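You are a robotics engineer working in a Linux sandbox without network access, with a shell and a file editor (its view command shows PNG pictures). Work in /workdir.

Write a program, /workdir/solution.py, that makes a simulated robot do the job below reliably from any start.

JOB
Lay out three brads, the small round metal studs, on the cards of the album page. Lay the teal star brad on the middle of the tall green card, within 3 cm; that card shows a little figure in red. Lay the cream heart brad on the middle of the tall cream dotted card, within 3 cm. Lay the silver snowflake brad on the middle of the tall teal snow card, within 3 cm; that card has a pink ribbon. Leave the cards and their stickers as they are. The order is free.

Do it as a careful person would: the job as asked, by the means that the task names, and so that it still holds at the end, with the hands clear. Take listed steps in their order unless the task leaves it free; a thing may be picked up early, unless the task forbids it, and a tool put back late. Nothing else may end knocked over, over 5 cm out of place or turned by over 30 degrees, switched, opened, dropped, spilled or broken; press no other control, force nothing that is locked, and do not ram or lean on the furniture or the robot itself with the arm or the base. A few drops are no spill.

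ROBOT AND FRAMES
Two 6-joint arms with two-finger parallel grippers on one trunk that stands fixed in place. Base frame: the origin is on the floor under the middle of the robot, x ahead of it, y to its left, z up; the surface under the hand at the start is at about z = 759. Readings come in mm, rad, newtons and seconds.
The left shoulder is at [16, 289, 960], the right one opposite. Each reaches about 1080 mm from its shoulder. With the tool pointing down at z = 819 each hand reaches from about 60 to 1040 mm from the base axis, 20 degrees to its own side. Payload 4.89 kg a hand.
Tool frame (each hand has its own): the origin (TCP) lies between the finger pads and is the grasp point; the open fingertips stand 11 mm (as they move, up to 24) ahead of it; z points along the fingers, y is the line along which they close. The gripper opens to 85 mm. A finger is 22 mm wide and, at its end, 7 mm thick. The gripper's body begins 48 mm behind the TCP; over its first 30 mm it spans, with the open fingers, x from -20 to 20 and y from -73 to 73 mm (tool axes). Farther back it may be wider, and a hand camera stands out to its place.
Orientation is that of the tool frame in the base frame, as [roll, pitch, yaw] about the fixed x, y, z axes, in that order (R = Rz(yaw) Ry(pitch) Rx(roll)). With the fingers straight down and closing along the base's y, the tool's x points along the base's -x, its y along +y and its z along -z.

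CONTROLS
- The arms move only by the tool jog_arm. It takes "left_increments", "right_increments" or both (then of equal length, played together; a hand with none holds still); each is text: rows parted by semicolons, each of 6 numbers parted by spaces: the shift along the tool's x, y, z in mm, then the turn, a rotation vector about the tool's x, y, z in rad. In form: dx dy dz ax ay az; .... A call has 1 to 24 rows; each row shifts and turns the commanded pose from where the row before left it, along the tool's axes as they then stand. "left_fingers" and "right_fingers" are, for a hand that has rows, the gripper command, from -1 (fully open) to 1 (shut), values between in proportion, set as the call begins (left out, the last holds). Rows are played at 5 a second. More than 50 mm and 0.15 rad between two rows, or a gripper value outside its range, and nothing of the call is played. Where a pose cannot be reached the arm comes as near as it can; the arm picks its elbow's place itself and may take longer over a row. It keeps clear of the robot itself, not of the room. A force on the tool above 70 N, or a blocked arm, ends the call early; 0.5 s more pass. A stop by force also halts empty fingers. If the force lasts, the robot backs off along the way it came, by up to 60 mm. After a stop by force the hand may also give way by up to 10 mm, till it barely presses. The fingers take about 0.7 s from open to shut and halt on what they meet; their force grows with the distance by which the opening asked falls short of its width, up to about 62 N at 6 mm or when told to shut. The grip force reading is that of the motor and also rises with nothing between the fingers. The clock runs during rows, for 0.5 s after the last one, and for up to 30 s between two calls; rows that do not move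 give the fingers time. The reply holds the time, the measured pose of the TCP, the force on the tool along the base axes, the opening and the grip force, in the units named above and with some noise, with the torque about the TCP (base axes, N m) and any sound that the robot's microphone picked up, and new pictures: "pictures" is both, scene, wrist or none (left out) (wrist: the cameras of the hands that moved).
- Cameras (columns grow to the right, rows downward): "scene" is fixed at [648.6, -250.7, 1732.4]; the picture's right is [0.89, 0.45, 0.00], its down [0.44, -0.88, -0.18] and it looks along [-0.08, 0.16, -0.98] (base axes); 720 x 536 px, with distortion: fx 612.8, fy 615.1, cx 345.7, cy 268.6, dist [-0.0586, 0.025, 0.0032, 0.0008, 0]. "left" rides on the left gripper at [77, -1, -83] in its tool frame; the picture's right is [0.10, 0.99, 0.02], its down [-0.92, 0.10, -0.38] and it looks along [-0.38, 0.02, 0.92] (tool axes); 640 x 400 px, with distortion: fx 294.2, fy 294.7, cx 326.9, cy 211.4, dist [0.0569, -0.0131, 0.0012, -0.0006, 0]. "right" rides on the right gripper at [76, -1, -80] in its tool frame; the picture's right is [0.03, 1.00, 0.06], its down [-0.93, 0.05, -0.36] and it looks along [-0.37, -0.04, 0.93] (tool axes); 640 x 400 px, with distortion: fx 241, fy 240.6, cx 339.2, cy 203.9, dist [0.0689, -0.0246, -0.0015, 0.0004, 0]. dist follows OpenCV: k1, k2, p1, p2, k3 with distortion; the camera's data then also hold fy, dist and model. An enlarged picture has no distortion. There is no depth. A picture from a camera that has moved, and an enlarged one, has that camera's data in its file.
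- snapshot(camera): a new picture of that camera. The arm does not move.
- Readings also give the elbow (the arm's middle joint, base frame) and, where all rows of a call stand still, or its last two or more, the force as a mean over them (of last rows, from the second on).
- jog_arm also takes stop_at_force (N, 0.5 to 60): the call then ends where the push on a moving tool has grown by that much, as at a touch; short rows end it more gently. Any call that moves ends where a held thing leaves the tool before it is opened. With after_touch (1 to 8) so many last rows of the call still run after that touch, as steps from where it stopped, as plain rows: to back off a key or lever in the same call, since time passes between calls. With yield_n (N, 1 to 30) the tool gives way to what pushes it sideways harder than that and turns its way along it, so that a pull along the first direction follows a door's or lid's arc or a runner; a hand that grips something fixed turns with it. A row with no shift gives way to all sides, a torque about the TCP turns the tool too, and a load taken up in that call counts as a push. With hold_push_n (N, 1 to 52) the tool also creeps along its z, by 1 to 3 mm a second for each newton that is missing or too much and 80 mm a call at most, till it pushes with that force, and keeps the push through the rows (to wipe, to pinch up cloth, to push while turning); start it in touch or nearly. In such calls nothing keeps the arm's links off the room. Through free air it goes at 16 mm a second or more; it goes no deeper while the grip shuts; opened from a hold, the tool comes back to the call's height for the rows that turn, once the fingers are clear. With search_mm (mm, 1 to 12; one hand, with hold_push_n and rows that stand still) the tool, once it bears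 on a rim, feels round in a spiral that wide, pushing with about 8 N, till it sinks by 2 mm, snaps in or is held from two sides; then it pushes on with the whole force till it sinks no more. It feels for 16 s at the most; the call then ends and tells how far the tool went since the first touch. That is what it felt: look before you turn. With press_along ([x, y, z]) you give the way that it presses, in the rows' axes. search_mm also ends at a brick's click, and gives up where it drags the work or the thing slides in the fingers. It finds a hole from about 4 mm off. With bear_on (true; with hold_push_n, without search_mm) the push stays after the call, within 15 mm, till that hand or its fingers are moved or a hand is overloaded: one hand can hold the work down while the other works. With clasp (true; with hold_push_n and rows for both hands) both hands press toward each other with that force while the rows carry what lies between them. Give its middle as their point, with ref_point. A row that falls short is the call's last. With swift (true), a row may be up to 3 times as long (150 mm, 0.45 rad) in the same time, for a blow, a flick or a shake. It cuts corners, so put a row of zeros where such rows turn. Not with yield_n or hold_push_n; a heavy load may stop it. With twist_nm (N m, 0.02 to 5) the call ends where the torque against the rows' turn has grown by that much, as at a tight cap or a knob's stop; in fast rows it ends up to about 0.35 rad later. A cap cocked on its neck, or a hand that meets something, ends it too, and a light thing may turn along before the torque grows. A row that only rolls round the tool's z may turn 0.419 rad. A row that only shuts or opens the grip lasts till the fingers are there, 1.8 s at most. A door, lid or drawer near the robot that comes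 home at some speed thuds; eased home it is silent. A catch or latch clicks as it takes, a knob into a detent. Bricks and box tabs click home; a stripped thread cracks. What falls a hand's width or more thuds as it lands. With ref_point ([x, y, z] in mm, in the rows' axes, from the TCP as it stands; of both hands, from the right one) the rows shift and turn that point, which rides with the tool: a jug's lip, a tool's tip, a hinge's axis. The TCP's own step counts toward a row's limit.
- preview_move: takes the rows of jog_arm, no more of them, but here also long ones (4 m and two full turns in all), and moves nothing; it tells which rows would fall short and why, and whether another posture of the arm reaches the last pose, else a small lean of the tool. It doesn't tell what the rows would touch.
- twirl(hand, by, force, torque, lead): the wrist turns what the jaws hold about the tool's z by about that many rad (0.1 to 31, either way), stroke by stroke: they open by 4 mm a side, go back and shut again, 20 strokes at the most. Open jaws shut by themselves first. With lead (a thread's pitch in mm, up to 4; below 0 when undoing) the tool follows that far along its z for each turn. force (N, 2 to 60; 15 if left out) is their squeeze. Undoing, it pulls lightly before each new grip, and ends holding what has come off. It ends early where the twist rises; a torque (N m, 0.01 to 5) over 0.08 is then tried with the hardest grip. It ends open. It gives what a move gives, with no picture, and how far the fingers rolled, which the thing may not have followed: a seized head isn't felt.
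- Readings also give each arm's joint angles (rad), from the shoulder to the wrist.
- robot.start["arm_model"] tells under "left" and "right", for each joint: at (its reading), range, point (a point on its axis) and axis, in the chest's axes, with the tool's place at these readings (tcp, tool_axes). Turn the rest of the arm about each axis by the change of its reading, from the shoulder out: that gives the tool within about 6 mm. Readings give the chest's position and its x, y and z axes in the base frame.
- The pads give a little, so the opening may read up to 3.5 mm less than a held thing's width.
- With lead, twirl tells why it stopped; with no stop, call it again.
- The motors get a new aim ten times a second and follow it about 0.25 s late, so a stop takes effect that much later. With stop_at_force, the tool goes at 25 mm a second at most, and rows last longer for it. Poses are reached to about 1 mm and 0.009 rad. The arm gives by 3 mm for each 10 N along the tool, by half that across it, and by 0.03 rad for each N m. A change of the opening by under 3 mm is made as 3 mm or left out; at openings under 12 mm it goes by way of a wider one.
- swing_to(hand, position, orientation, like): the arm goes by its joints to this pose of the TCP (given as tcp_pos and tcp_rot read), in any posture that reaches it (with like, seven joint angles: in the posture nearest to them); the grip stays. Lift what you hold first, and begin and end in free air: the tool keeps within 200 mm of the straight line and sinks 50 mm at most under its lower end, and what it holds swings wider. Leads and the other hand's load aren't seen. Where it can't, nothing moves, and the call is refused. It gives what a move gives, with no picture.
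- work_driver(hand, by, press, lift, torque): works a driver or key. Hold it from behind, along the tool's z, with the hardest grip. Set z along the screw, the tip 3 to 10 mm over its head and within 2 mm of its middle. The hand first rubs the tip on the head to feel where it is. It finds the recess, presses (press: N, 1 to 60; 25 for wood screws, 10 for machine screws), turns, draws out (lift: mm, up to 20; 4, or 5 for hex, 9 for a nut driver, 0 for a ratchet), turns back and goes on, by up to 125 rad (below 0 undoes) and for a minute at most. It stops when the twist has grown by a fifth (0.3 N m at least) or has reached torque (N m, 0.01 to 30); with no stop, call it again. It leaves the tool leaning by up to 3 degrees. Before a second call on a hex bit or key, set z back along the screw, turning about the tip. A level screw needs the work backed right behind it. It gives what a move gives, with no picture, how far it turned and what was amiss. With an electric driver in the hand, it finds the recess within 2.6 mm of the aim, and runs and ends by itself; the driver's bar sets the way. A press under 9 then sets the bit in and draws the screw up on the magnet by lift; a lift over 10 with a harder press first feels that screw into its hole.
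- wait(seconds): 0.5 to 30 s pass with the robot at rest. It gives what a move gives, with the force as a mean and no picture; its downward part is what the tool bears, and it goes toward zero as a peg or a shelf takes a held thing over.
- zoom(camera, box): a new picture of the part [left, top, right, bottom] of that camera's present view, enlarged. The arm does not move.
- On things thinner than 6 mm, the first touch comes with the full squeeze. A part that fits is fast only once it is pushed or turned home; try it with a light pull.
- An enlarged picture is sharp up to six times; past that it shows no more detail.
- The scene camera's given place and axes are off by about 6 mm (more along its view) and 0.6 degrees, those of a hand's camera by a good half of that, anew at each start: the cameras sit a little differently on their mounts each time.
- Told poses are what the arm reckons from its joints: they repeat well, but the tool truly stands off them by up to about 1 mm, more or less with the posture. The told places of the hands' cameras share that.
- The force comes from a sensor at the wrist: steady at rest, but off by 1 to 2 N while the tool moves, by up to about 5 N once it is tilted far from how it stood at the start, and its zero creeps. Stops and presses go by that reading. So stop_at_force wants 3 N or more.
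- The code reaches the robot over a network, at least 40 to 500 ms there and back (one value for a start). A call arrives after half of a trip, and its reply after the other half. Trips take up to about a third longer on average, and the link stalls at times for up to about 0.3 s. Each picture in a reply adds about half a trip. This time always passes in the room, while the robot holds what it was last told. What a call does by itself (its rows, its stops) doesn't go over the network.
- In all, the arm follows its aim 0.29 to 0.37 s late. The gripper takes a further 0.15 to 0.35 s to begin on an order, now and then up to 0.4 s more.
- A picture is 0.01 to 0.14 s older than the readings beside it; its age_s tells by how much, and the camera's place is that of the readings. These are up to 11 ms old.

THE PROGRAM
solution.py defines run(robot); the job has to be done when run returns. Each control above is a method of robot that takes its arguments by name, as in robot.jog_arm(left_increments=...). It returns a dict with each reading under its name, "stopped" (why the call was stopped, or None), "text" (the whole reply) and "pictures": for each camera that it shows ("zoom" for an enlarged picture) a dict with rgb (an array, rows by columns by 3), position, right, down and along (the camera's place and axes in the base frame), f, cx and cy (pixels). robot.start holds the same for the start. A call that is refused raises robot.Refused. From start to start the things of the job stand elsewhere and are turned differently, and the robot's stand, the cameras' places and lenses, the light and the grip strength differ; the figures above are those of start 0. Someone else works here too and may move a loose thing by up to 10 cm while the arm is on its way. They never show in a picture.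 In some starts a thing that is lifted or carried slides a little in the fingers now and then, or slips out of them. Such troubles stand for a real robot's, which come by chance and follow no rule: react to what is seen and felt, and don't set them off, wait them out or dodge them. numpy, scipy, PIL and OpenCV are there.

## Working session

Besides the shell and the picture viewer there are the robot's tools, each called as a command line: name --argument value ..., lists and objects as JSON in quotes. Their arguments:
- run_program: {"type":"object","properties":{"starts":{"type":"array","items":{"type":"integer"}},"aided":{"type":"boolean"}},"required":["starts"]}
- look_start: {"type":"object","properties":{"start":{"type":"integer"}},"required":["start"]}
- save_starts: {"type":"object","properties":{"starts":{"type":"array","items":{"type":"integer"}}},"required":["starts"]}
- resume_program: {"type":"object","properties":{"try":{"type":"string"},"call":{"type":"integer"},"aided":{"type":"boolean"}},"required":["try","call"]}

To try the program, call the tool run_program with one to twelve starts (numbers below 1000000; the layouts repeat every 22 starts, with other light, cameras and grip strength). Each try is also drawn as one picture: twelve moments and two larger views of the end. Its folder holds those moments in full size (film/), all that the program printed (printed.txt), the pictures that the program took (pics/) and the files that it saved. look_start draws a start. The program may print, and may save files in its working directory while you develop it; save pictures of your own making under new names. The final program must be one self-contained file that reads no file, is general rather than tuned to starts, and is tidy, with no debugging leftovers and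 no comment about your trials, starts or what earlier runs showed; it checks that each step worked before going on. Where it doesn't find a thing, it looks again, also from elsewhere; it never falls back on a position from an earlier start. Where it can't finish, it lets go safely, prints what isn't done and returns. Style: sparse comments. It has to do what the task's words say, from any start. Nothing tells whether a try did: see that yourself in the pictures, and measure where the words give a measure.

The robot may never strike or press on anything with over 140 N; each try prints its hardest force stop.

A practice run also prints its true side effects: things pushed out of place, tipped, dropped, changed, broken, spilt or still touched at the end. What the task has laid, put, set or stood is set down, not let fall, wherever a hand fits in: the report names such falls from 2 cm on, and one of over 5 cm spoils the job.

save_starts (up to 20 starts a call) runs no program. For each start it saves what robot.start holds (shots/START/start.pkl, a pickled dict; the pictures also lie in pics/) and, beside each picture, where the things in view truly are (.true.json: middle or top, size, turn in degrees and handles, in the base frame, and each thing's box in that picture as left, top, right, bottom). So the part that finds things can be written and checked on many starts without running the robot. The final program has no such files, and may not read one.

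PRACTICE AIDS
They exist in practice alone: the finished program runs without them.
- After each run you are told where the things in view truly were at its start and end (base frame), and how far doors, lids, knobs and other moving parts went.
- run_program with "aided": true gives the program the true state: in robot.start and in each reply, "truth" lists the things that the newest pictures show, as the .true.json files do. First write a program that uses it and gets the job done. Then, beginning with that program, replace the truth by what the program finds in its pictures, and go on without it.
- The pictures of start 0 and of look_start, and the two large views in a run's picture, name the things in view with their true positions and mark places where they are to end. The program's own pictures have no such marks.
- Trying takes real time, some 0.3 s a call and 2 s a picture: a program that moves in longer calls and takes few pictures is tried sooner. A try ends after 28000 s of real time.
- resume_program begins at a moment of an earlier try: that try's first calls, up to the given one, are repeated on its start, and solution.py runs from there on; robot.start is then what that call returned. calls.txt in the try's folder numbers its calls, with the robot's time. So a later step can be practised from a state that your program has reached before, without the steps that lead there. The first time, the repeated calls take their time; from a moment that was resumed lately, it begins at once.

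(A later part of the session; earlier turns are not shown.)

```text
truly, at the start (base frame, mm): teal star brad middle [580.0, -41.0, 759.0], turned -78.0 degrees; green mouse card middle [669.0, 121.0, 757.0], turned -87.0 degrees; cream heart brad middle [581.0, -140.0, 759.0], turned 171.0 degrees; cream dotted card middle [825.0, 136.0, 757.0], turned -87.0 degrees; silver snowflake brad middle [515.0, 47.0, 759.0], turned 97.0 degrees; teal snow card middle [842.0, -72.0, 757.0], turned -87.0 degrees; small frosted pot middle [656.0, 283.0, 769.0], turned -87.0 degrees; tiny holly cutout middle [661.0, 340.0, 754.0], turned -87.0 degrees; tiny holly cutout middle [663.0, 252.0, 756.0], turned -87.0 degrees; gingham paper scrap middle [697.0, 308.0, 756.0], turned -87.0 degrees; masking tape roll middle [560.0, 225.0, 766.0], turned -87.0 degrees; inner red case latch middle [506.0, 431.0, 780.0], turned to -0.0 degrees (shut 0.0, open 80.0); white paint cap middle [616.0, -337.0, 836.0], turned -62.0 degrees; cellophane wrapper middle [775.0, 323.0, 756.0], its own corners [[709.0, 343.0, 760.0], [727.0, 273.0, 756.0], [841.0, 302.0, 758.0], [822.0, 372.0, 757.0]], 100% lying open; cellophane wrapper middle [792.0, 260.0, 757.0], its own corners [[722.0, 280.0, 757.0], [738.0, 212.0, 760.0], [863.0, 240.0, 760.0], [847.0, 309.0, 758.0]], 100% lying open; checked paper strip middle [798.0, 301.0, 756.0], turned -87.0 degrees
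truly, at the end (base frame, mm): teal star brad middle [671.0, 123.0, 760.0], turned -4.0 degrees; green mouse card middle [669.0, 121.0, 757.0], turned -87.0 degrees; cream heart brad middle [834.0, 138.0, 760.0], turned 176.0 degrees; cream dotted card middle [825.0, 136.0, 757.0], turned -87.0 degrees; silver snowflake brad middle [844.0, -70.0, 760.0], turned -172.0 degrees; teal snow card middle [842.0, -72.0, 757.0], turned -87.0 degrees; inner red case latch middle [506.0, 431.0, 780.0], turned to -0.0 degrees (shut 0.0, open 80.0); white paint cap middle [616.0, -337.0, 836.0], turned -62.0 degrees; circle punch lever middle [587.0, -495.0, 814.0], turned to -15.0 degrees (shut -15.0, open 1.0); circle punch ram middle [586.0, -496.0, 792.0], slid to -13.6 (shut -14.0, open 2.0); green paint bottle middle [616.0, -337.0, 797.0], turned -62.0 degrees; masking tape roll middle [560.0, 225.0, 766.0], turned -87.0 degrees; yellow circle punch middle [587.0, -494.0, 780.0], turned -26.0 degrees
truly, parts that move: inner red case latch turns from 0 (shut) to 80 (open) degrees: -0 at the start, -0 to -0 on the way, -0 at the end; circle punch lever turns from -15 (shut) to 1 (open) degrees: -15 at the start, -15 to -15 on the way, -15 at the end; circle punch ram slides from -14 (shut) to 2 (open) mm: -13.6 at the start, -13.6 to -13.6 on the way, -13.6 at the end; outer red case latch turns from 0 (shut) to 80 (open) degrees: -0 at the start, -0 to -0 on the way, -0 at the end; teal star brad short prong turns from 0 (shut) to 90 (open) degrees: 90 at the start, 90 to 90.4 on the way, 90.4 at the end; teal star brad long prong turns from 0 (shut) to 90 (open) degrees: 90 at the start, 90 to 91.3 on the way, 91.3 at the end; silver snowflake brad long prong turns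 from 0 (shut) to 90 (open) degrees: 90 at the start, 90 to 90 on the way, 90 at the end; cream heart brad long prong turns from 0 (shut) to 90 (open) degrees: 90 at the start, 90 to 90.1 on the way, 90.1 at the end
cream heart brad: stopped in row 1 (left hand): the held thing left the tool; the commanded pose is now the measured one
The teal star brad lies on the middle of the green card.
The cream heart brad lies on the middle of the cream dotted card.
The silver snowflake brad lies on the middle of the teal snow card.

start 212: the program ran to its end; ended at 232 s after 137 calls; force stops 0; side effects: none; picture: runs/033_start212/film.png
truly, at the start (base frame, mm): teal star brad middle [626.0, -16.0, 755.0], turned 5.0 degrees; green mouse card middle [723.0, 111.0, 753.0], turned -86.0 degrees; cream heart brad middle [558.0, 43.0, 755.0], turned 0.0 degrees; cream dotted card middle [878.0, 129.0, 753.0], turned -86.0 degrees; silver snowflake brad middle [608.0, -137.0, 755.0], turned 142.0 degrees; teal snow card middle [899.0, -78.0, 753.0], turned -86.0 degrees; white paint cap middle [641.0, -333.0, 832.0], turned -63.0 degrees; green paint bottle middle [641.0, -333.0, 793.0], turned -63.0 degrees; circle punch lever middle [614.0, -447.0, 810.0], turned to -15.0 degrees (shut -15.0, open 1.0); dark grey cap middle [803.0, -242.0, 834.0], turned -86.0 degrees; yellow circle punch middle [615.0, -446.0, 777.0], turned -21.0 degrees; masking tape roll middle [611.0, 213.0, 762.0], turned -86.0 degrees; zigzag border cutout middle [720.0, -215.0, 754.0], turned -86.0 degrees; grey paint bottle middle [803.0, -242.0, 795.0], turned -86.0 degrees; frosted snowflake middle [681.0, -172.0, 753.0], turned -86.0 degrees; white paper label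 middle [766.0, -234.0, 753.0], turned -86.0 degrees
truly, at the end (base frame, mm): teal star brad middle [722.0, 120.0, 756.0], turned 21.0 degrees; green mouse card middle [723.0, 111.0, 753.0], turned -86.0 degrees; cream heart brad middle [878.0, 136.0, 756.0], turned 0.0 degrees; cream dotted card middle [879.0, 129.0, 753.0], turned -86.0 degrees; silver snowflake brad middle [901.0, -77.0, 756.0], turned -159.0 degrees; teal snow card middle [899.0, -78.0, 753.0], turned -86.0 degrees; inner red case latch middle [564.0, 425.0, 774.0], turned to -0.0 degrees (shut 0.0, open 80.0); circle punch lever middle [614.0, -447.0, 810.0], turned to -15.0 degrees (shut -15.0, open 1.0); white paint cap middle [641.0, -333.0, 832.0], turned -63.0 degrees; circle punch ram middle [614.0, -448.0, 788.0], slid to -13.6 (shut -14.0, open 2.0); yellow circle punch middle [615.0, -446.0, 777.0], turned -21.0 degrees; green paint bottle middle [641.0, -333.0, 793.0], turned -63.0 degrees; outer red case latch middle [548.0, 626.0, 774.0], turned to -0.0 degrees (shut 0.0, open 80.0); masking tape roll middle [611.0, 213.0, 762.0], turned -86.0 degrees
truly, parts that move: circle punch lever turns from -15 (shut) to 1 (open) degrees: -15 at the start, -15 to -15 on the way, -15 at the end; inner red case latch turns from 0 (shut) to 80 (open) degrees: -0 at the start, -0 to -0 on the way, -0 at the end; outer red case latch turns from 0 (shut) to 80 (open) degrees: -0 at the start, -0 to -0 on the way, -0 at the end; teal star brad short prong turns from 0 (shut) to 90 (open) degrees: 90 at the start, 90 to 90 on the way, 90 at the end; teal star brad long prong turns from 0 (shut) to 90 (open) degrees: 90 at the start, 90 to 91.2 on the way, 91.2 at the end; cream heart brad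 long prong turns from 0 (shut) to 90 (open) degrees: 90 at the start, 90 to 90.4 on the way, 90.4 at the end; cream heart brad short prong turns from 0 (shut) to 90 (open) degrees: 90 at the start, 90 to 90.4 on the way, 90.4 at the end; silver snowflake brad long prong turns from 0 (shut) to 90 (open) degrees: 90 at the start, 90 to 90.2 on the way, 90.2 at the end
teal star brad: the teal star brad is not between the fingers
The teal star brad lies on the middle of the green card.
The cream heart brad lies on the middle of the cream dotted card.
The silver snowflake brad lies on the middle of the teal snow card.

start 213: the program ran to its end; ended at 577 s after 350 calls; force stops 0; side effects: none; picture: runs/033_start213/film.png
truly, at the start (base frame, mm): teal star brad middle [577.0, 62.0, 766.0], turned 101.0 degrees; green mouse card middle [675.0, 212.0, 764.0], turned -85.0 degrees; cream heart brad middle [603.0, -65.0, 766.0], turned -115.0 degrees; cream dotted card middle [830.0, 235.0, 764.0], turned -85.0 degrees; silver snowflake brad middle [551.0, -36.0, 766.0], turned -75.0 degrees; teal snow card middle [857.0, 29.0, 764.0], turned -85.0 degrees; white paint cap middle [605.0, -236.0, 843.0], turned -104.0 degrees; masking tape roll middle [560.0, 310.0, 773.0], turned -85.0 degrees; green paint bottle middle [605.0, -236.0, 804.0], turned -104.0 degrees; small frosted pot middle [654.0, 373.0, 777.0], turned -85.0 degrees; white foam dot middle [552.0, 181.0, 764.0], turned -85.0 degrees; tiny holly cutout middle [662.0, 343.0, 763.0], turned -85.0 degrees; inner red case latch middle [500.0, 517.0, 786.0], turned to -0.0 degrees (shut 0.0, open 80.0); red tip cap middle [708.0, 28.0, 886.0], turned -85.0 degrees; tiny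 holly cutout middle [656.0, 430.0, 761.0], turned -85.0 degrees; dark grey cap middle [767.0, -138.0, 845.0], turned -85.0 degrees
truly, at the end (base frame, mm): teal star brad middle [673.0, 212.0, 767.0], turned 176.0 degrees; green mouse card middle [675.0, 212.0, 764.0], turned -85.0 degrees; cream heart brad middle [831.0, 236.0, 767.0], turned 24.0 degrees; cream dotted card middle [830.0, 235.0, 764.0], turned -85.0 degrees; silver snowflake brad middle [861.0, 25.0, 767.0], turned 0.0 degrees; teal snow card middle [857.0, 29.0, 764.0], turned -85.0 degrees; inner red case latch middle [500.0, 517.0, 786.0], turned to -0.0 degrees (shut 0.0, open 80.0); circle punch lever middle [595.0, -367.0, 821.0], turned to -15.0 degrees (shut -15.0, open 1.0); masking tape roll middle [560.0, 310.0, 773.0], turned -85.0 degrees; circle punch ram middle [595.0, -368.0, 799.0], slid to -13.6 (shut -14.0, open 2.0); yellow circle punch middle [594.0, -366.0, 787.0], turned 51.0 degrees; white paint cap middle [605.0, -236.0, 843.0], turned -104.0 degrees; green paint bottle middle [605.0, -236.0, 804.0], turned -104.0 degrees; white foam dot middle [552.0, 181.0, 764.0], turned -85.0 degrees; small frosted pot middle [654.0, 373.0, 777.0], turned -85.0 degrees
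truly, parts that move: inner red case latch turns from 0 (shut) to 80 (open) degrees: -0 at the start, -0 to -0 on the way, -0 at the end; circle punch lever turns from -15 (shut) to 1 (open) degrees: -15 at the start, -15 to -15 on the way, -15 at the end; teal star brad long prong turns from 0 (shut) to 90 (open) degrees: 90 at the start, 90 to 90.6 on the way, 90.6 at the end; teal star brad short prong turns from 0 (shut) to 90 (open) degrees: 90 at the start, 90 to 90.3 on the way, 90.3 at the end; circle punch ram slides from -14 (shut) to 2 (open) mm: -13.6 at the start, -13.6 to -13.6 on the way, -13.6 at the end; silver snowflake brad long prong turns from 0 (shut) to 90 (open) degrees: 90 at the start, 90 to 90 on the way, 90 at the end; cream heart brad short prong turns from 0 (shut) to 90 (open) degrees: 90 at the start, 90 to 90.3 on the way, 90.3 at the end; cream heart brad long prong turns from 0 (shut) to 90 (open) degrees: 90 at the start, 90 to 90 on the way, 90 at the end
teal star brad: the teal star brad is not between the fingers
cream heart brad: stopped in row 10 (left hand): the held thing left the tool; the commanded pose is now the measured one
cream heart brad: the cream heart brad lies face down
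cream heart brad: stopped in row 11 (left hand): the held thing left the tool; the commanded pose is now the measured one
The teal star brad lies on the middle of the green card.
The cream heart brad lies on the middle of the cream dotted card.
The silver snowflake brad lies on the middle of the teal snow card.

start 214: the program ran to its end; ended at 233 s after 124 calls; force stops 0; side effects: none; picture: runs/033_start214/film.png
truly, at the start (base frame, mm): teal star brad middle [616.0, -55.0, 772.0], turned 123.0 degrees; green mouse card middle [709.0, 131.0, 770.0], turned -84.0 degrees; cream heart brad middle [557.0, -114.0, 772.0], turned -130.0 degrees; cream dotted card middle [864.0, 155.0, 770.0], turned -84.0 degrees; silver snowflake brad middle [572.0, -20.0, 772.0], turned -7.0 degrees; teal snow card middle [893.0, -51.0, 770.0], turned -84.0 degrees; white paint cap middle [695.0, -311.0, 850.0], turned -57.0 degrees; small frosted pot middle [686.0, 292.0, 783.0], turned -84.0 degrees; white backing sliver middle [741.0, 250.0, 770.0], turned -84.0 degrees; white backing sliver middle [751.0, 249.0, 770.0], turned -84.0 degrees; white backing sliver middle [715.0, 248.0, 770.0], turned -84.0 degrees; tiny holly cutout middle [694.0, 262.0, 770.0], turned -84.0 degrees; white backing sliver middle [701.0, 236.0, 770.0], turned -84.0 degrees; gingham paper scrap middle [726.0, 319.0, 770.0], turned -84.0 degrees; green paint bottle middle [695.0, -311.0, 810.0], turned -57.0 degrees; cellophane wrapper middle [824.0, 278.0, 771.0], its own corners [[752.0, 293.0, 770.0], [772.0, 226.0, 774.0], [895.0, 262.0, 773.0], [875.0, 330.0, 771.0]], 100% lying open
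truly, at the end (base frame, mm): teal star brad middle [709.0, 132.0, 773.0], turned 178.0 degrees; green mouse card middle [709.0, 131.0, 770.0], turned -84.0 degrees; cream heart brad middle [869.0, 157.0, 773.0], turned -151.0 degrees; cream dotted card middle [864.0, 155.0, 770.0], turned -84.0 degrees; silver snowflake brad middle [897.0, -53.0, 773.0], turned 4.0 degrees; teal snow card middle [893.0, -51.0, 770.0], turned -84.0 degrees; inner red case latch middle [530.0, 433.0, 793.0], turned to -0.0 degrees (shut 0.0, open 80.0); masking tape roll middle [593.0, 228.0, 779.0], turned -84.0 degrees; white paint cap middle [695.0, -311.0, 850.0], turned -57.0 degrees
truly, parts that move: circle punch lever turns from -15 (shut) to 1 (open) degrees: -15 at the start, -15 to -15 on the way, -15 at the end; inner red case latch turns from 0 (shut) to 80 (open) degrees: -0 at the start, -0 to -0 on the way, -0 at the end; teal star brad long prong turns from 0 (shut) to 90 (open) degrees: 90 at the start, 90 to 90.2 on the way, 90.2 at the end; silver snowflake brad long prong turns from 0 (shut) to 90 (open) degrees: 90 at the start, 90 to 90 on the way, 90 at the end; teal star brad short prong turns from 0 (shut) to 90 (open) degrees: 90 at the start, 90 to 91.1 on the way, 91.1 at the end; cream heart brad short prong turns from 0 (shut) to 90 (open) degrees: 90 at the start, 90 to 90.3 on the way, 90.3 at the end; cream heart brad long prong turns from 0 (shut) to 90 (open) degrees: 90 at the start, 90 to 90.7 on the way, 90.7 at the end; silver snowflake brad short prong turns from 0 (shut) to 90 (open) degrees: 90 at the start, 90 to 91.9 on the way, 91.9 at the end
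The teal star brad lies on the middle of the green card.
The cream heart brad lies on the middle of the cream dotted card.
The silver snowflake brad lies on the middle of the teal snow card.

start 215: the program ran to its end; ended at 241 s after 148 calls; force stops 0; side effects: none; picture: runs/033_start215/film.png
truly, at the start (base frame, mm): teal star brad middle [535.0, -146.0, 757.0], turned -44.0 degrees; green mouse card middle [672.0, 135.0, 755.0], turned -91.0 degrees; cream heart brad middle [506.0, 2.0, 757.0], turned 105.0 degrees; cream dotted card middle [828.0, 140.0, 755.0], turned -91.0 degrees; silver snowflake brad middle [563.0, -100.0, 757.0], turned -56.0 degrees; teal snow card middle [832.0, -68.0, 755.0], turned -91.0 degrees; white paint cap middle [561.0, -302.0, 834.0], turned -64.0 degrees; white foam dot middle [545.0, 117.0, 755.0], turned -91.0 degrees; masking tape roll middle [568.0, 245.0, 764.0], turned -91.0 degrees; green paint bottle middle [561.0, -302.0, 795.0], turned -64.0 degrees; tiny holly cutout middle [673.0, 266.0, 754.0], turned -91.0 degrees; gold christmas card middle [636.0, 33.0, 755.0], turned -91.0 degrees; tiny paper heart middle [702.0, 130.0, 755.0], turned -91.0 degrees; small frosted pot middle [668.0, 297.0, 767.0], turned -91.0 degrees; dark grey cap middle [724.0, -223.0, 836.0], turned -91.0 degrees; red tip cap middle [684.0, -52.0, 877.0], turned -91.0 degrees
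truly, at the end (base frame, mm): teal star brad middle [671.0, 137.0, 758.0], turned -4.0 degrees; green mouse card middle [672.0, 135.0, 755.0], turned -91.0 degrees; cream heart brad middle [833.0, 142.0, 758.0], turned 153.0 degrees; cream dotted card middle [828.0, 140.0, 755.0], turned -91.0 degrees; silver snowflake brad middle [832.0, -68.0, 758.0], turned 16.0 degrees; teal snow card middle [832.0, -68.0, 755.0], turned -91.0 degrees; white paint cap middle [561.0, -302.0, 834.0], turned -64.0 degrees; circle punch lever middle [569.0, -448.0, 812.0], turned to -15.0 degrees (shut -15.0, open 1.0); inner red case latch middle [541.0, 463.0, 775.0], turned to -0.0 degrees (shut 0.0, open 80.0); green paint bottle middle [561.0, -302.0, 795.0], turned -64.0 degrees; circle punch ram middle [569.0, -449.0, 790.0], slid to -13.6 (shut -14.0, open 2.0); yellow circle punch middle [570.0, -447.0, 778.0], turned -41.0 degrees; masking tape roll middle [568.0, 245.0, 764.0], turned -91.0 degrees; tiny holly cutout middle [631.0, 356.0, 752.0], turned -54.0 degrees
truly, parts that move: circle punch lever turns from -15 (shut) to 1 (open) degrees: -15 at the start, -15 to -15 on the way, -15 at the end; inner red case latch turns from 0 (shut) to 80 (open) degrees: -0 at the start, -0 to -0 on the way, -0 at the end; circle punch ram slides from -14 (shut) to 2 (open) mm: -13.6 at the start, -13.6 to -13.6 on the way, -13.6 at the end; teal star brad short prong turns from 0 (shut) to 90 (open) degrees: 90 at the start, 90 to 90 on the way, 90 at the end; teal star brad long prong turns from 0 (shut) to 90 (open) degrees: 90 at the start, 90 to 90 on the way, 90 at the end; silver snowflake brad long prong turns from 0 (shut) to 90 (open) degrees: 90 at the start, 90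 to 90 on the way, 90 at the end; silver snowflake brad short prong turns from 0 (shut) to 90 (open) degrees: 90 at the start, 90 to 90 on the way, 90 at the end; cream heart brad short prong turns from 0 (shut) to 90 (open) degrees: 90 at the start, 90 to 90 on the way, 90 at the end
cream heart brad: stopped in row 20 (left hand): the held thing left the tool; the commanded pose is now the measured one
The teal star brad lies on the middle of the green card.
The cream heart brad lies on the middle of the cream dotted card.
The silver snowflake brad lies on the middle of the teal snow card.

start 216: the program ran to its end; ended at 267 s after 150 calls; force stops 0; side effects: none; picture: runs/033_start216/film.png
truly, at the start (base frame, mm): teal star brad middle [598.0, -105.0, 758.0], turned -128.0 degrees; green mouse card middle [698.0, 148.0, 756.0], turned -83.0 degrees; cream heart brad middle [566.0, -24.0, 758.0], turned 37.0 degrees; cream dotted card middle [852.0, 174.0, 756.0], turned -83.0 degrees; silver snowflake brad middle [636.0, -198.0, 758.0], turned 133.0 degrees; teal snow card middle [885.0, -31.0, 756.0], turned -83.0 degrees; white paint cap middle [658.0, -295.0, 835.0], turned -83.0 degrees; small frosted pot middle [673.0, 308.0, 769.0], turned -83.0 degrees; tiny holly cutout middle [681.0, 278.0, 756.0], turned -83.0 degrees; scalloped sticker middle [747.0, 189.0, 756.0], turned -83.0 degrees; circle punch lever middle [649.0, -395.0, 813.0], turned to -15.0 degrees (shut -15.0, open 1.0); bauble sticker middle [748.0, 167.0, 757.0], turned -83.0 degrees; green paint bottle middle [658.0, -295.0, 796.0], turned -83.0 degrees; tiny paper heart middle [729.0, 147.0, 757.0], turned -83.0 degrees; gingham paper scrap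 middle [712.0, 336.0, 756.0], turned -83.0 degrees; masking tape roll middle [581.0, 243.0, 765.0], turned -83.0 degrees
truly, at the end (base frame, mm): teal star brad middle [698.0, 147.0, 759.0], turned -178.0 degrees; green mouse card middle [698.0, 148.0, 756.0], turned -83.0 degrees; cream heart brad middle [853.0, 173.0, 759.0], turned -4.0 degrees; cream dotted card middle [852.0, 174.0, 756.0], turned -83.0 degrees; silver snowflake brad middle [888.0, -30.0, 759.0], turned -174.0 degrees; teal snow card middle [885.0, -31.0, 756.0], turned -83.0 degrees; inner red case latch middle [511.0, 444.0, 779.0], turned to -0.0 degrees (shut 0.0, open 80.0); masking tape roll middle [581.0, 243.0, 765.0], turned -83.0 degrees; circle punch lever middle [649.0, -395.0, 813.0], turned to -15.0 degrees (shut -15.0, open 1.0); white paint cap middle [658.0, -295.0, 835.0], turned -83.0 degrees; outer red case latch middle [482.0, 657.0, 779.0], turned to -0.0 degrees (shut 0.0, open 80.0); circle punch ram middle [649.0, -396.0, 791.0], slid to -13.6 (shut -14.0, open 2.0); yellow circle punch middle [648.0, -394.0, 780.0], turned 34.0 degrees; green paint bottle middle [658.0, -295.0, 796.0], turned -83.0 degrees
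truly, parts that move: circle punch lever turns from -15 (shut) to 1 (open) degrees: -15 at the start, -15 to -15 on the way, -15 at the end; inner red case latch turns from 0 (shut) to 80 (open) degrees: -0 at the start, -0 to -0 on the way, -0 at the end; outer red case latch turns from 0 (shut) to 80 (open) degrees: -0 at the start, -0 to -0 on the way, -0 at the end; teal star brad long prong turns from 0 (shut) to 90 (open) degrees: 90 at the start, 90 to 90.3 on the way, 90.3 at the end; teal star brad short prong turns from 0 (shut) to 90 (open) degrees: 90 at the start, 90 to 91.2 on the way, 91.2 at the end; cream heart brad short prong turns from 0 (shut) to 90 (open) degrees: 90 at the start, 90 to 90.1 on the way, 90.1 at the end; cream heart brad long prong turns from 0 (shut) to 90 (open) degrees: 90 at the start, 90 to 91.1 on the way, 91.1 at the end; silver snowflake brad long prong turns from 0 (shut) to 90 (open) degrees: 90 at the start, 90 to 91 on the way, 91 at the end
silver snowflake brad: the silver snowflake brad is not between the fingers
The teal star brad lies on the middle of the green card.
The cream heart brad lies on the middle of the cream dotted card.
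The silver snowflake brad lies on the middle of the teal snow card.

start 217: the program ran to its end; ended at 233 s after 126 calls; force stops 0; side effects: none; picture: runs/033_start217/film.png
truly, at the start (base frame, mm): teal star brad middle [571.0, -157.0, 758.0], turned -53.0 degrees; green mouse card middle [743.0, 87.0, 756.0], turned -92.0 degrees; cream heart brad middle [621.0, -165.0, 758.0], turned 110.0 degrees; cream dotted card middle [899.0, 90.0, 756.0], turned -92.0 degrees; silver snowflake brad middle [599.0, -234.0, 758.0], turned 119.0 degrees; teal snow card middle [901.0, -118.0, 756.0], turned -92.0 degrees; white paint cap middle [624.0, -361.0, 836.0], turned -108.0 degrees; circle punch lever middle [581.0, -431.0, 813.0], turned to -15.0 degrees (shut -15.0, open 1.0); green paint bottle middle [624.0, -361.0, 796.0], turned -108.0 degrees; masking tape roll middle [640.0, 198.0, 765.0], turned -92.0 degrees; white foam dot middle [616.0, 71.0, 756.0], turned -92.0 degrees; yellow circle punch middle [581.0, -431.0, 780.0], turned 44.0 degrees; frosted snowflake middle [676.0, -192.0, 756.0], turned -92.0 degrees; small frosted pot middle [741.0, 249.0, 770.0], turned -92.0 degrees; gold christmas card middle [706.0, -14.0, 756.0], turned -92.0 degrees; zigzag border cutout middle [710.0, -237.0, 756.0], turned -92.0 degrees
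truly, at the end (base frame, mm): teal star brad middle [743.0, 89.0, 759.0], turned -22.0 degrees; green mouse card middle [743.0, 87.0, 756.0], turned -92.0 degrees; cream heart brad middle [899.0, 91.0, 759.0], turned -178.0 degrees; cream dotted card middle [899.0, 90.0, 756.0], turned -92.0 degrees; silver snowflake brad middle [902.0, -120.0, 759.0], turned -154.0 degrees; teal snow card middle [901.0, -118.0, 756.0], turned -92.0 degrees; circle punch lever middle [581.0, -431.0, 813.0], turned to -15.0 degrees (shut -15.0, open 1.0); circle punch ram middle [582.0, -432.0, 791.0], slid to -13.6 (shut -14.0, open 2.0); white paint cap middle [624.0, -361.0, 836.0], turned -108.0 degrees; yellow circle punch middle [581.0, -431.0, 780.0], turned 44.0 degrees; green paint bottle middle [624.0, -361.0, 796.0], turned -108.0 degrees; inner red case latch middle [624.0, 420.0, 776.0], turned to -0.0 degrees (shut 0.0, open 80.0)
truly, parts that move: circle punch lever turns from -15 (shut) to 1 (open) degrees: -15 at the start, -15 to -15 on the way, -15 at the end; inner red case latch turns from 0 (shut) to 80 (open) degrees: -0 at the start, -0 to -0 on the way, -0 at the end; teal star brad long prong turns from 0 (shut) to 90 (open) degrees: 90 at the start, 90 to 90.4 on the way, 90.4 at the end; circle punch ram slides from -14 (shut) to 2 (open) mm: -13.6 at the start, -13.6 to -13.6 on the way, -13.6 at the end; teal star brad short prong turns from 0 (shut) to 90 (open) degrees: 90 at the start, 90 to 90.1 on the way, 90.1 at the end; cream heart brad long prong turns from 0 (shut) to 90 (open) degrees: 90 at the start, 90 to 90.7 on the way, 90.7 at the end; cream heart brad short prong turns from 0 (shut) to 90 (open) degrees: 90 at the start, 90 to 90.1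 on the way, 90.1 at the end; silver snowflake brad long prong turns from 0 (shut) to 90 (open) degrees: 90 at the start, 90 to 90.4 on the way, 90.4 at the end
The teal star brad lies on the middle of the green card.
The cream heart brad lies on the middle of the cream dotted card.
The silver snowflake brad lies on the middle of the teal snow card.

start 218: the program ran to its end; ended at 168 s after 115 calls; force stops 0; side effects: none; picture: runs/033_start218/film.png
truly, at the start (base frame, mm): teal star brad middle [530.0, 44.0, 769.0], turned -141.0 degrees; green mouse card middle [690.0, 193.0, 766.0], turned -84.0 degrees; cream heart brad middle [606.0, -10.0, 769.0], turned -28.0 degrees; cream dotted card middle [845.0, 216.0, 766.0], turned -84.0 degrees; silver snowflake brad middle [580.0, 83.0, 769.0], turned 124.0 degrees; teal snow card middle [873.0, 10.0, 766.0], turned -84.0 degrees; masking tape roll middle [575.0, 291.0, 775.0], turned -84.0 degrees; white paint cap middle [668.0, -248.0, 846.0], turned -112.0 degrees; white foam dot middle [566.0, 161.0, 767.0], turned -84.0 degrees; small frosted pot middle [668.0, 354.0, 779.0], turned -84.0 degrees; green paint bottle middle [668.0, -248.0, 806.0], turned -112.0 degrees; tiny holly cutout middle [676.0, 324.0, 766.0], turned -84.0 degrees; inner red case latch middle [511.0, 495.0, 789.0], turned to -0.0 degrees (shut 0.0, open 80.0); circle punch lever middle [568.0, -372.0, 824.0], turned to -15.0 degrees (shut -15.0, open 1.0); red tip cap middle [723.0, 9.0, 889.0], turned -84.0 degrees; frosted snowflake middle [659.0, -92.0, 766.0], turned -84.0 degrees
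truly, at the end (base frame, mm): teal star brad middle [696.0, 195.0, 769.0], turned -151.0 degrees; green mouse card middle [690.0, 193.0, 766.0], turned -84.0 degrees; cream heart brad middle [848.0, 217.0, 769.0], turned 2.0 degrees; cream dotted card middle [845.0, 216.0, 766.0], turned -84.0 degrees; silver snowflake brad middle [876.0, 12.0, 769.0], turned 169.0 degrees; teal snow card middle [873.0, 10.0, 766.0], turned -84.0 degrees; circle punch lever middle [568.0, -372.0, 824.0], turned to -15.0 degrees (shut -15.0, open 1.0); inner red case latch middle [511.0, 495.0, 789.0], turned to -0.0 degrees (shut 0.0, open 80.0); circle punch ram middle [567.0, -373.0, 801.0], slid to -13.6 (shut -14.0, open 2.0); yellow circle punch middle [568.0, -372.0, 790.0], turned -39.0 degrees; masking tape roll middle [575.0, 291.0, 775.0], turned -84.0 degrees; white paint cap middle [668.0, -248.0, 846.0], turned -112.0 degrees; white foam dot middle [566.0, 161.0, 767.0], turned -84.0 degrees; outer red case latch middle [487.0, 705.0, 789.0], turned to -0.0 degrees (shut 0.0, open 80.0)
truly, parts that move: inner red case latch turns from 0 (shut) to 80 (open) degrees: -0 at the start, -0 to -0 on the way, -0 at the end; circle punch lever turns from -15 (shut) to 1 (open) degrees: -15 at the start, -15 to -15 on the way, -15 at the end; circle punch ram slides from -14 (shut) to 2 (open) mm: -13.6 at the start, -13.6 to -13.6 on the way, -13.6 at the end; teal star brad short prong turns from 0 (shut) to 90 (open) degrees: 90 at the start, 90 to 91.3 on the way, 91.3 at the end; teal star brad long prong turns from 0 (shut) to 90 (open) degrees: 90 at the start, 90 to 90 on the way, 90 at the end; silver snowflake brad short prong turns from 0 (shut) to 90 (open) degrees: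 90 at the start, 90 to 90 on the way, 90 at the end; silver snowflake brad long prong turns from 0 (shut) to 90 (open) degrees: 90 at the start, 90 to 90.9 on the way, 90.9 at the end; cream heart brad short prong turns from 0 (shut) to 90 (open) degrees: 90 at the start, 90 to 90.3 on the way, 90.3 at the end
The teal star brad lies on the middle of the green card.
The cream heart brad lies on the middle of the cream dotted card.
The silver snowflake brad lies on the middle of the teal snow card.

start 219: the program ran to its end; ended at 274 s after 126 calls; force stops 0; side effects: none; picture: runs/033_start219/film.png
truly, at the start (base frame, mm): teal star brad middle [661.0, -186.0, 773.0], turned -91.0 degrees; green mouse card middle [728.0, 143.0, 771.0], turned -84.0 degrees; cream heart brad middle [560.0, 47.0, 773.0], turned 22.0 degrees; cream dotted card middle [883.0, 168.0, 771.0], turned -84.0 degrees; silver snowflake brad middle [596.0, -200.0, 773.0], turned -136.0 degrees; teal snow card middle [913.0, -38.0, 771.0], turned -84.0 degrees; white paint cap middle [653.0, -310.0, 850.0], turned -72.0 degrees; masking tape roll middle [612.0, 240.0, 780.0], turned -84.0 degrees; small frosted pot middle [705.0, 304.0, 783.0], turned -84.0 degrees; green paint bottle middle [653.0, -310.0, 811.0], turned -72.0 degrees; tiny holly cutout middle [713.0, 274.0, 771.0], turned -84.0 degrees; tiny holly cutout middle [648.0, 354.0, 769.0], turned -36.0 degrees; gingham paper scrap middle [744.0, 331.0, 771.0], turned -84.0 degrees; white foam dot middle [605.0, 110.0, 771.0], turned -84.0 degrees; scalloped sticker middle [778.0, 184.0, 771.0], turned -84.0 degrees; bauble sticker middle [778.0, 162.0, 772.0], turned -84.0 degrees
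truly, at the end (base frame, mm): teal star brad middle [727.0, 148.0, 774.0], turned -8.0 degrees; green mouse card middle [728.0, 143.0, 771.0], turned -84.0 degrees; cream heart brad middle [881.0, 175.0, 774.0], turned 10.0 degrees; cream dotted card middle [883.0, 168.0, 771.0], turned -84.0 degrees; silver snowflake brad middle [915.0, -36.0, 774.0], turned -138.0 degrees; teal snow card middle [913.0, -38.0, 771.0], turned -84.0 degrees; inner red case latch middle [557.0, 451.0, 792.0], turned to -0.0 degrees (shut 0.0, open 80.0); white paint cap middle [653.0, -310.0, 850.0], turned -72.0 degrees; green paint bottle middle [653.0, -310.0, 811.0], turned -72.0 degrees; masking tape roll middle [612.0, 240.0, 780.0], turned -84.0 degrees; tiny holly cutout middle [648.0, 354.0, 769.0], turned -36.0 degrees
truly, parts that move: circle punch lever turns from -15 (shut) to 1 (open) degrees: -15 at the start, -15 to -15 on the way, -15 at the end; inner red case latch turns from 0 (shut) to 80 (open) degrees: -0 at the start, -0 to -0 on the way, -0 at the end; silver snowflake brad short prong turns from 0 (shut) to 90 (open) degrees: 90 at the start, 90 to 90 on the way, 90 at the end; silver snowflake brad long prong turns from 0 (shut) to 90 (open) degrees: 90 at the start, 90 to 94.1 on the way, 94.1 at the end; teal star brad short prong turns from 0 (shut) to 90 (open) degrees: 90 at the start, 90 to 90 on the way, 90 at the end; teal star brad long prong turns from 0 (shut) to 90 (open) degrees: 90 at the start, 90 to 90.1 on the way, 90.1 at the end; cream heart brad long prong turns from 0 (shut) to 90 (open) degrees: 90 at the start, 90 to 90.8 on the way, 90.8 at the end; cream heart brad short prong turns from 0 (shut) to 90 (open) degrees: 90 at the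 start, 90 to 90 on the way, 90 at the end
The teal star brad lies on the middle of the green card.
The cream heart brad lies on the middle of the cream dotted card.
The silver snowflake brad lies on the middle of the teal snow card.
```

```bash
cd /workdir && cmp dev/core_v7.py solution.py && echo same && wc -l solution.py && grep -n "open(\|truth\|imwrite\|pickle\|\.save" solution.py; ls runs/033; sed -n 1,40p dev/sheet.py; for d in runs/033/*/; do echo "== $d"; tail -n 8 $d/printed.txt; done
```

```text
same
936 solution.py
import cv2,numpy as np,glob,sys
run,cols,size=sys.argv[1],int(sys.argv[2]),int(sys.argv[3]);lo,hi=(int(sys.argv[4]),int(sys.argv[5])) if len(sys.argv)>4 else (0,9999)
pat=sys.argv[6] if len(sys.argv)>6 else '*'
z=[f for f in sorted(glob.glob(f'runs/{run}/pics/*_{pat}.png')) if lo<=int(f.split('/')[-1].split('_')[0])<=hi];print(len(z))
t=[]
for f in z:
    im=cv2.resize(cv2.imread(f),(size,int(size*.9)),interpolation=cv2.INTER_AREA);cv2.putText(im,f.split('/')[-1][:5],(3,14),0,0.5,(0,0,255),1);t.append(im)
while len(t)%cols:t.append(t[0]*0)
cv2.imwrite('/tmp/b.png',np.vstack([np.hstack(t[i:i+cols]) for i in range(0,len(t),cols)]))
== runs/033/*/ls: cannot access 'runs/033': No such file or directory
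tail: cannot open 'runs/033/*//printed.txt' for reading: No such file or directory
```

```bash
cd /workdir && ls -d runs/033*; for d in runs/033*/; do echo "== $d"; tail -n 12 $d/printed.txt; done; ls $(ls -d runs/033*/ | head -1)
```

```text
runs/033_start208
runs/033_start209
runs/033_start210
runs/033_start211
runs/033_start212
runs/033_start213
runs/033_start214
runs/033_start215
runs/033_start216
runs/033_start217
runs/033_start218
runs/033_start219
== runs/033_start208/
teal star brad: stopped in row 10 (left hand): the held thing left the tool; the commanded pose is now the measured one
The teal star brad lies on the middle of the green card.
The cream heart brad lies on the middle of the cream dotted card.
The silver snowflake brad lies on the middle of the teal snow card.
== runs/033_start209/
The teal star brad lies on the middle of the green card.
The cream heart brad lies on the middle of the cream dotted card.
The silver snowflake brad lies on the middle of the teal snow card.
== runs/033_start210/
silver snowflake brad: stopped in row 7 (right hand): the held thing left the tool; the commanded pose is now the measured one
The teal star brad lies on the middle of the green card.
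The cream heart brad lies on the middle of the cream dotted card.
The silver snowflake brad lies on the middle of the teal snow card.
== runs/033_start211/
cream heart brad: stopped in row 1 (left hand): the held thing left the tool; the commanded pose is now the measured one
The teal star brad lies on the middle of the green card.
The cream heart brad lies on the middle of the cream dotted card.
The silver snowflake brad lies on the middle of the teal snow card.
== runs/033_start212/
teal star brad: the teal star brad is not between the fingers
The teal star brad lies on the middle of the green card.
The cream heart brad lies on the middle of the cream dotted card.
The silver snowflake brad lies on the middle of the teal snow card.
== runs/033_start213/
teal star brad: the teal star brad is not between the fingers
cream heart brad: stopped in row 10 (left hand): the held thing left the tool; the commanded pose is now the measured one
cream heart brad: the cream heart brad lies face down
cream heart brad: stopped in row 11 (left hand): the held thing left the tool; the commanded pose is now the measured one
The teal star brad lies on the middle of the green card.
The cream heart brad lies on the middle of the cream dotted card.
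The silver snowflake brad lies on the middle of the teal snow card.
== runs/033_start214/
The teal star brad lies on the middle of the green card.
The cream heart brad lies on the middle of the cream dotted card.
The silver snowflake brad lies on the middle of the teal snow card.
== runs/033_start215/
cream heart brad: stopped in row 20 (left hand): the held thing left the tool; the commanded pose is now the measured one
The teal star brad lies on the middle of the green card.
The cream heart brad lies on the middle of the cream dotted card.
The silver snowflake brad lies on the middle of the teal snow card.
== runs/033_start216/
silver snowflake brad: the silver snowflake brad is not between the fingers
The teal star brad lies on the middle of the green card.
The cream heart brad lies on the middle of the cream dotted card.
The silver snowflake brad lies on the middle of the teal snow card.
== runs/033_start217/
The teal star brad lies on the middle of the green card.
The cream heart brad lies on the middle of the cream dotted card.
The silver snowflake brad lies on the middle of the teal snow card.
== runs/033_start218/
The teal star brad lies on the middle of the green card.
The cream heart brad lies on the middle of the cream dotted card.
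The silver snowflake brad lies on the middle of the teal snow card.
== runs/033_start219/
The teal star brad lies on the middle of the green card.
The cream heart brad lies on the middle of the cream dotted card.
The silver snowflake brad lies on the middle of the teal snow card.
calls.txt
film
film.png
pics
printed.txt
solution.py
```

```bash
cd /workdir && cat > /tmp/ends.py <<'E'
import cv2,numpy as np,glob
t=[]
for d in sorted(glob.glob('runs/033_start*')):
    z=sorted(glob.glob(d+'/pics/*_zoom.png'),key=lambda f:int(f.split('/')[-1].split('_')[0]))[-6:]
    for f in z[1::2]:
        im=cv2.resize(cv2.imread(f),(230,205),interpolation=cv2.INTER_AREA)
        cv2.putText(im,d[-3:]+' '+f.split('/')[-1][:3],(3,14),0,0.5,(0,0,255),1);t.append(im)
cv2.imwrite('/tmp/ends033.png',np.vstack([np.hstack(t[i:i+6]) for i in range(0,len(t),6)]))
E
python3 /tmp/ends.py; cmp runs/033_start208/solution.py solution.py && echo same
```

```text
same
```

View /tmp/ends033.png

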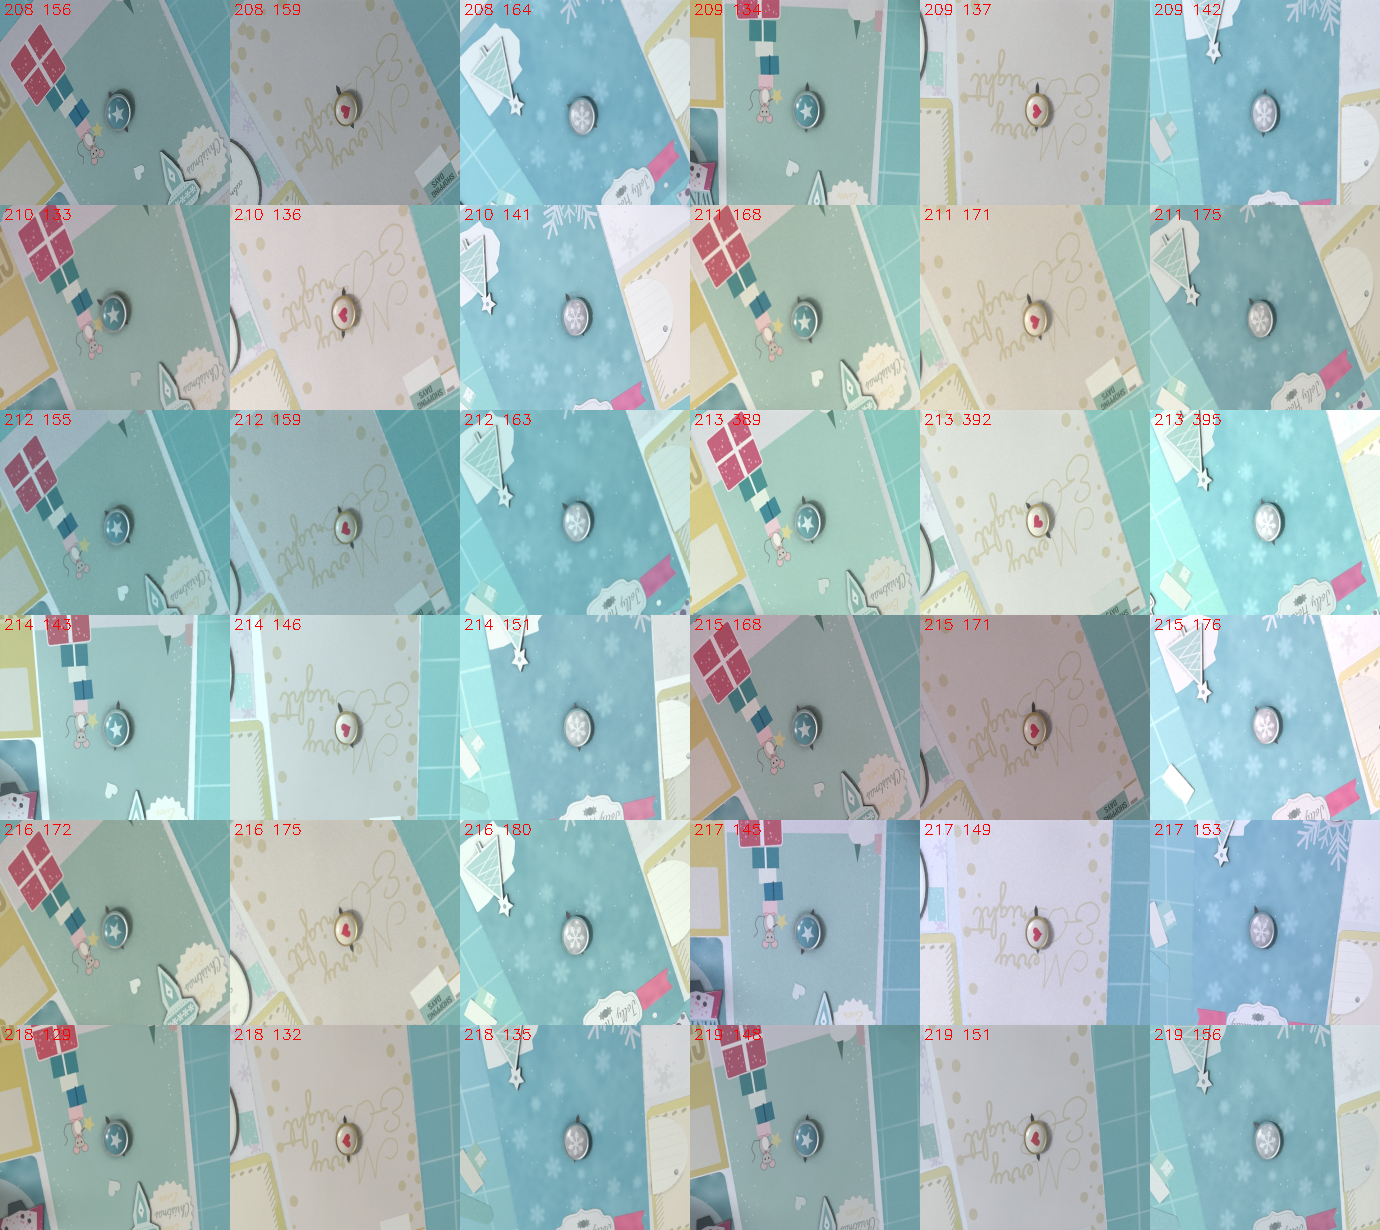

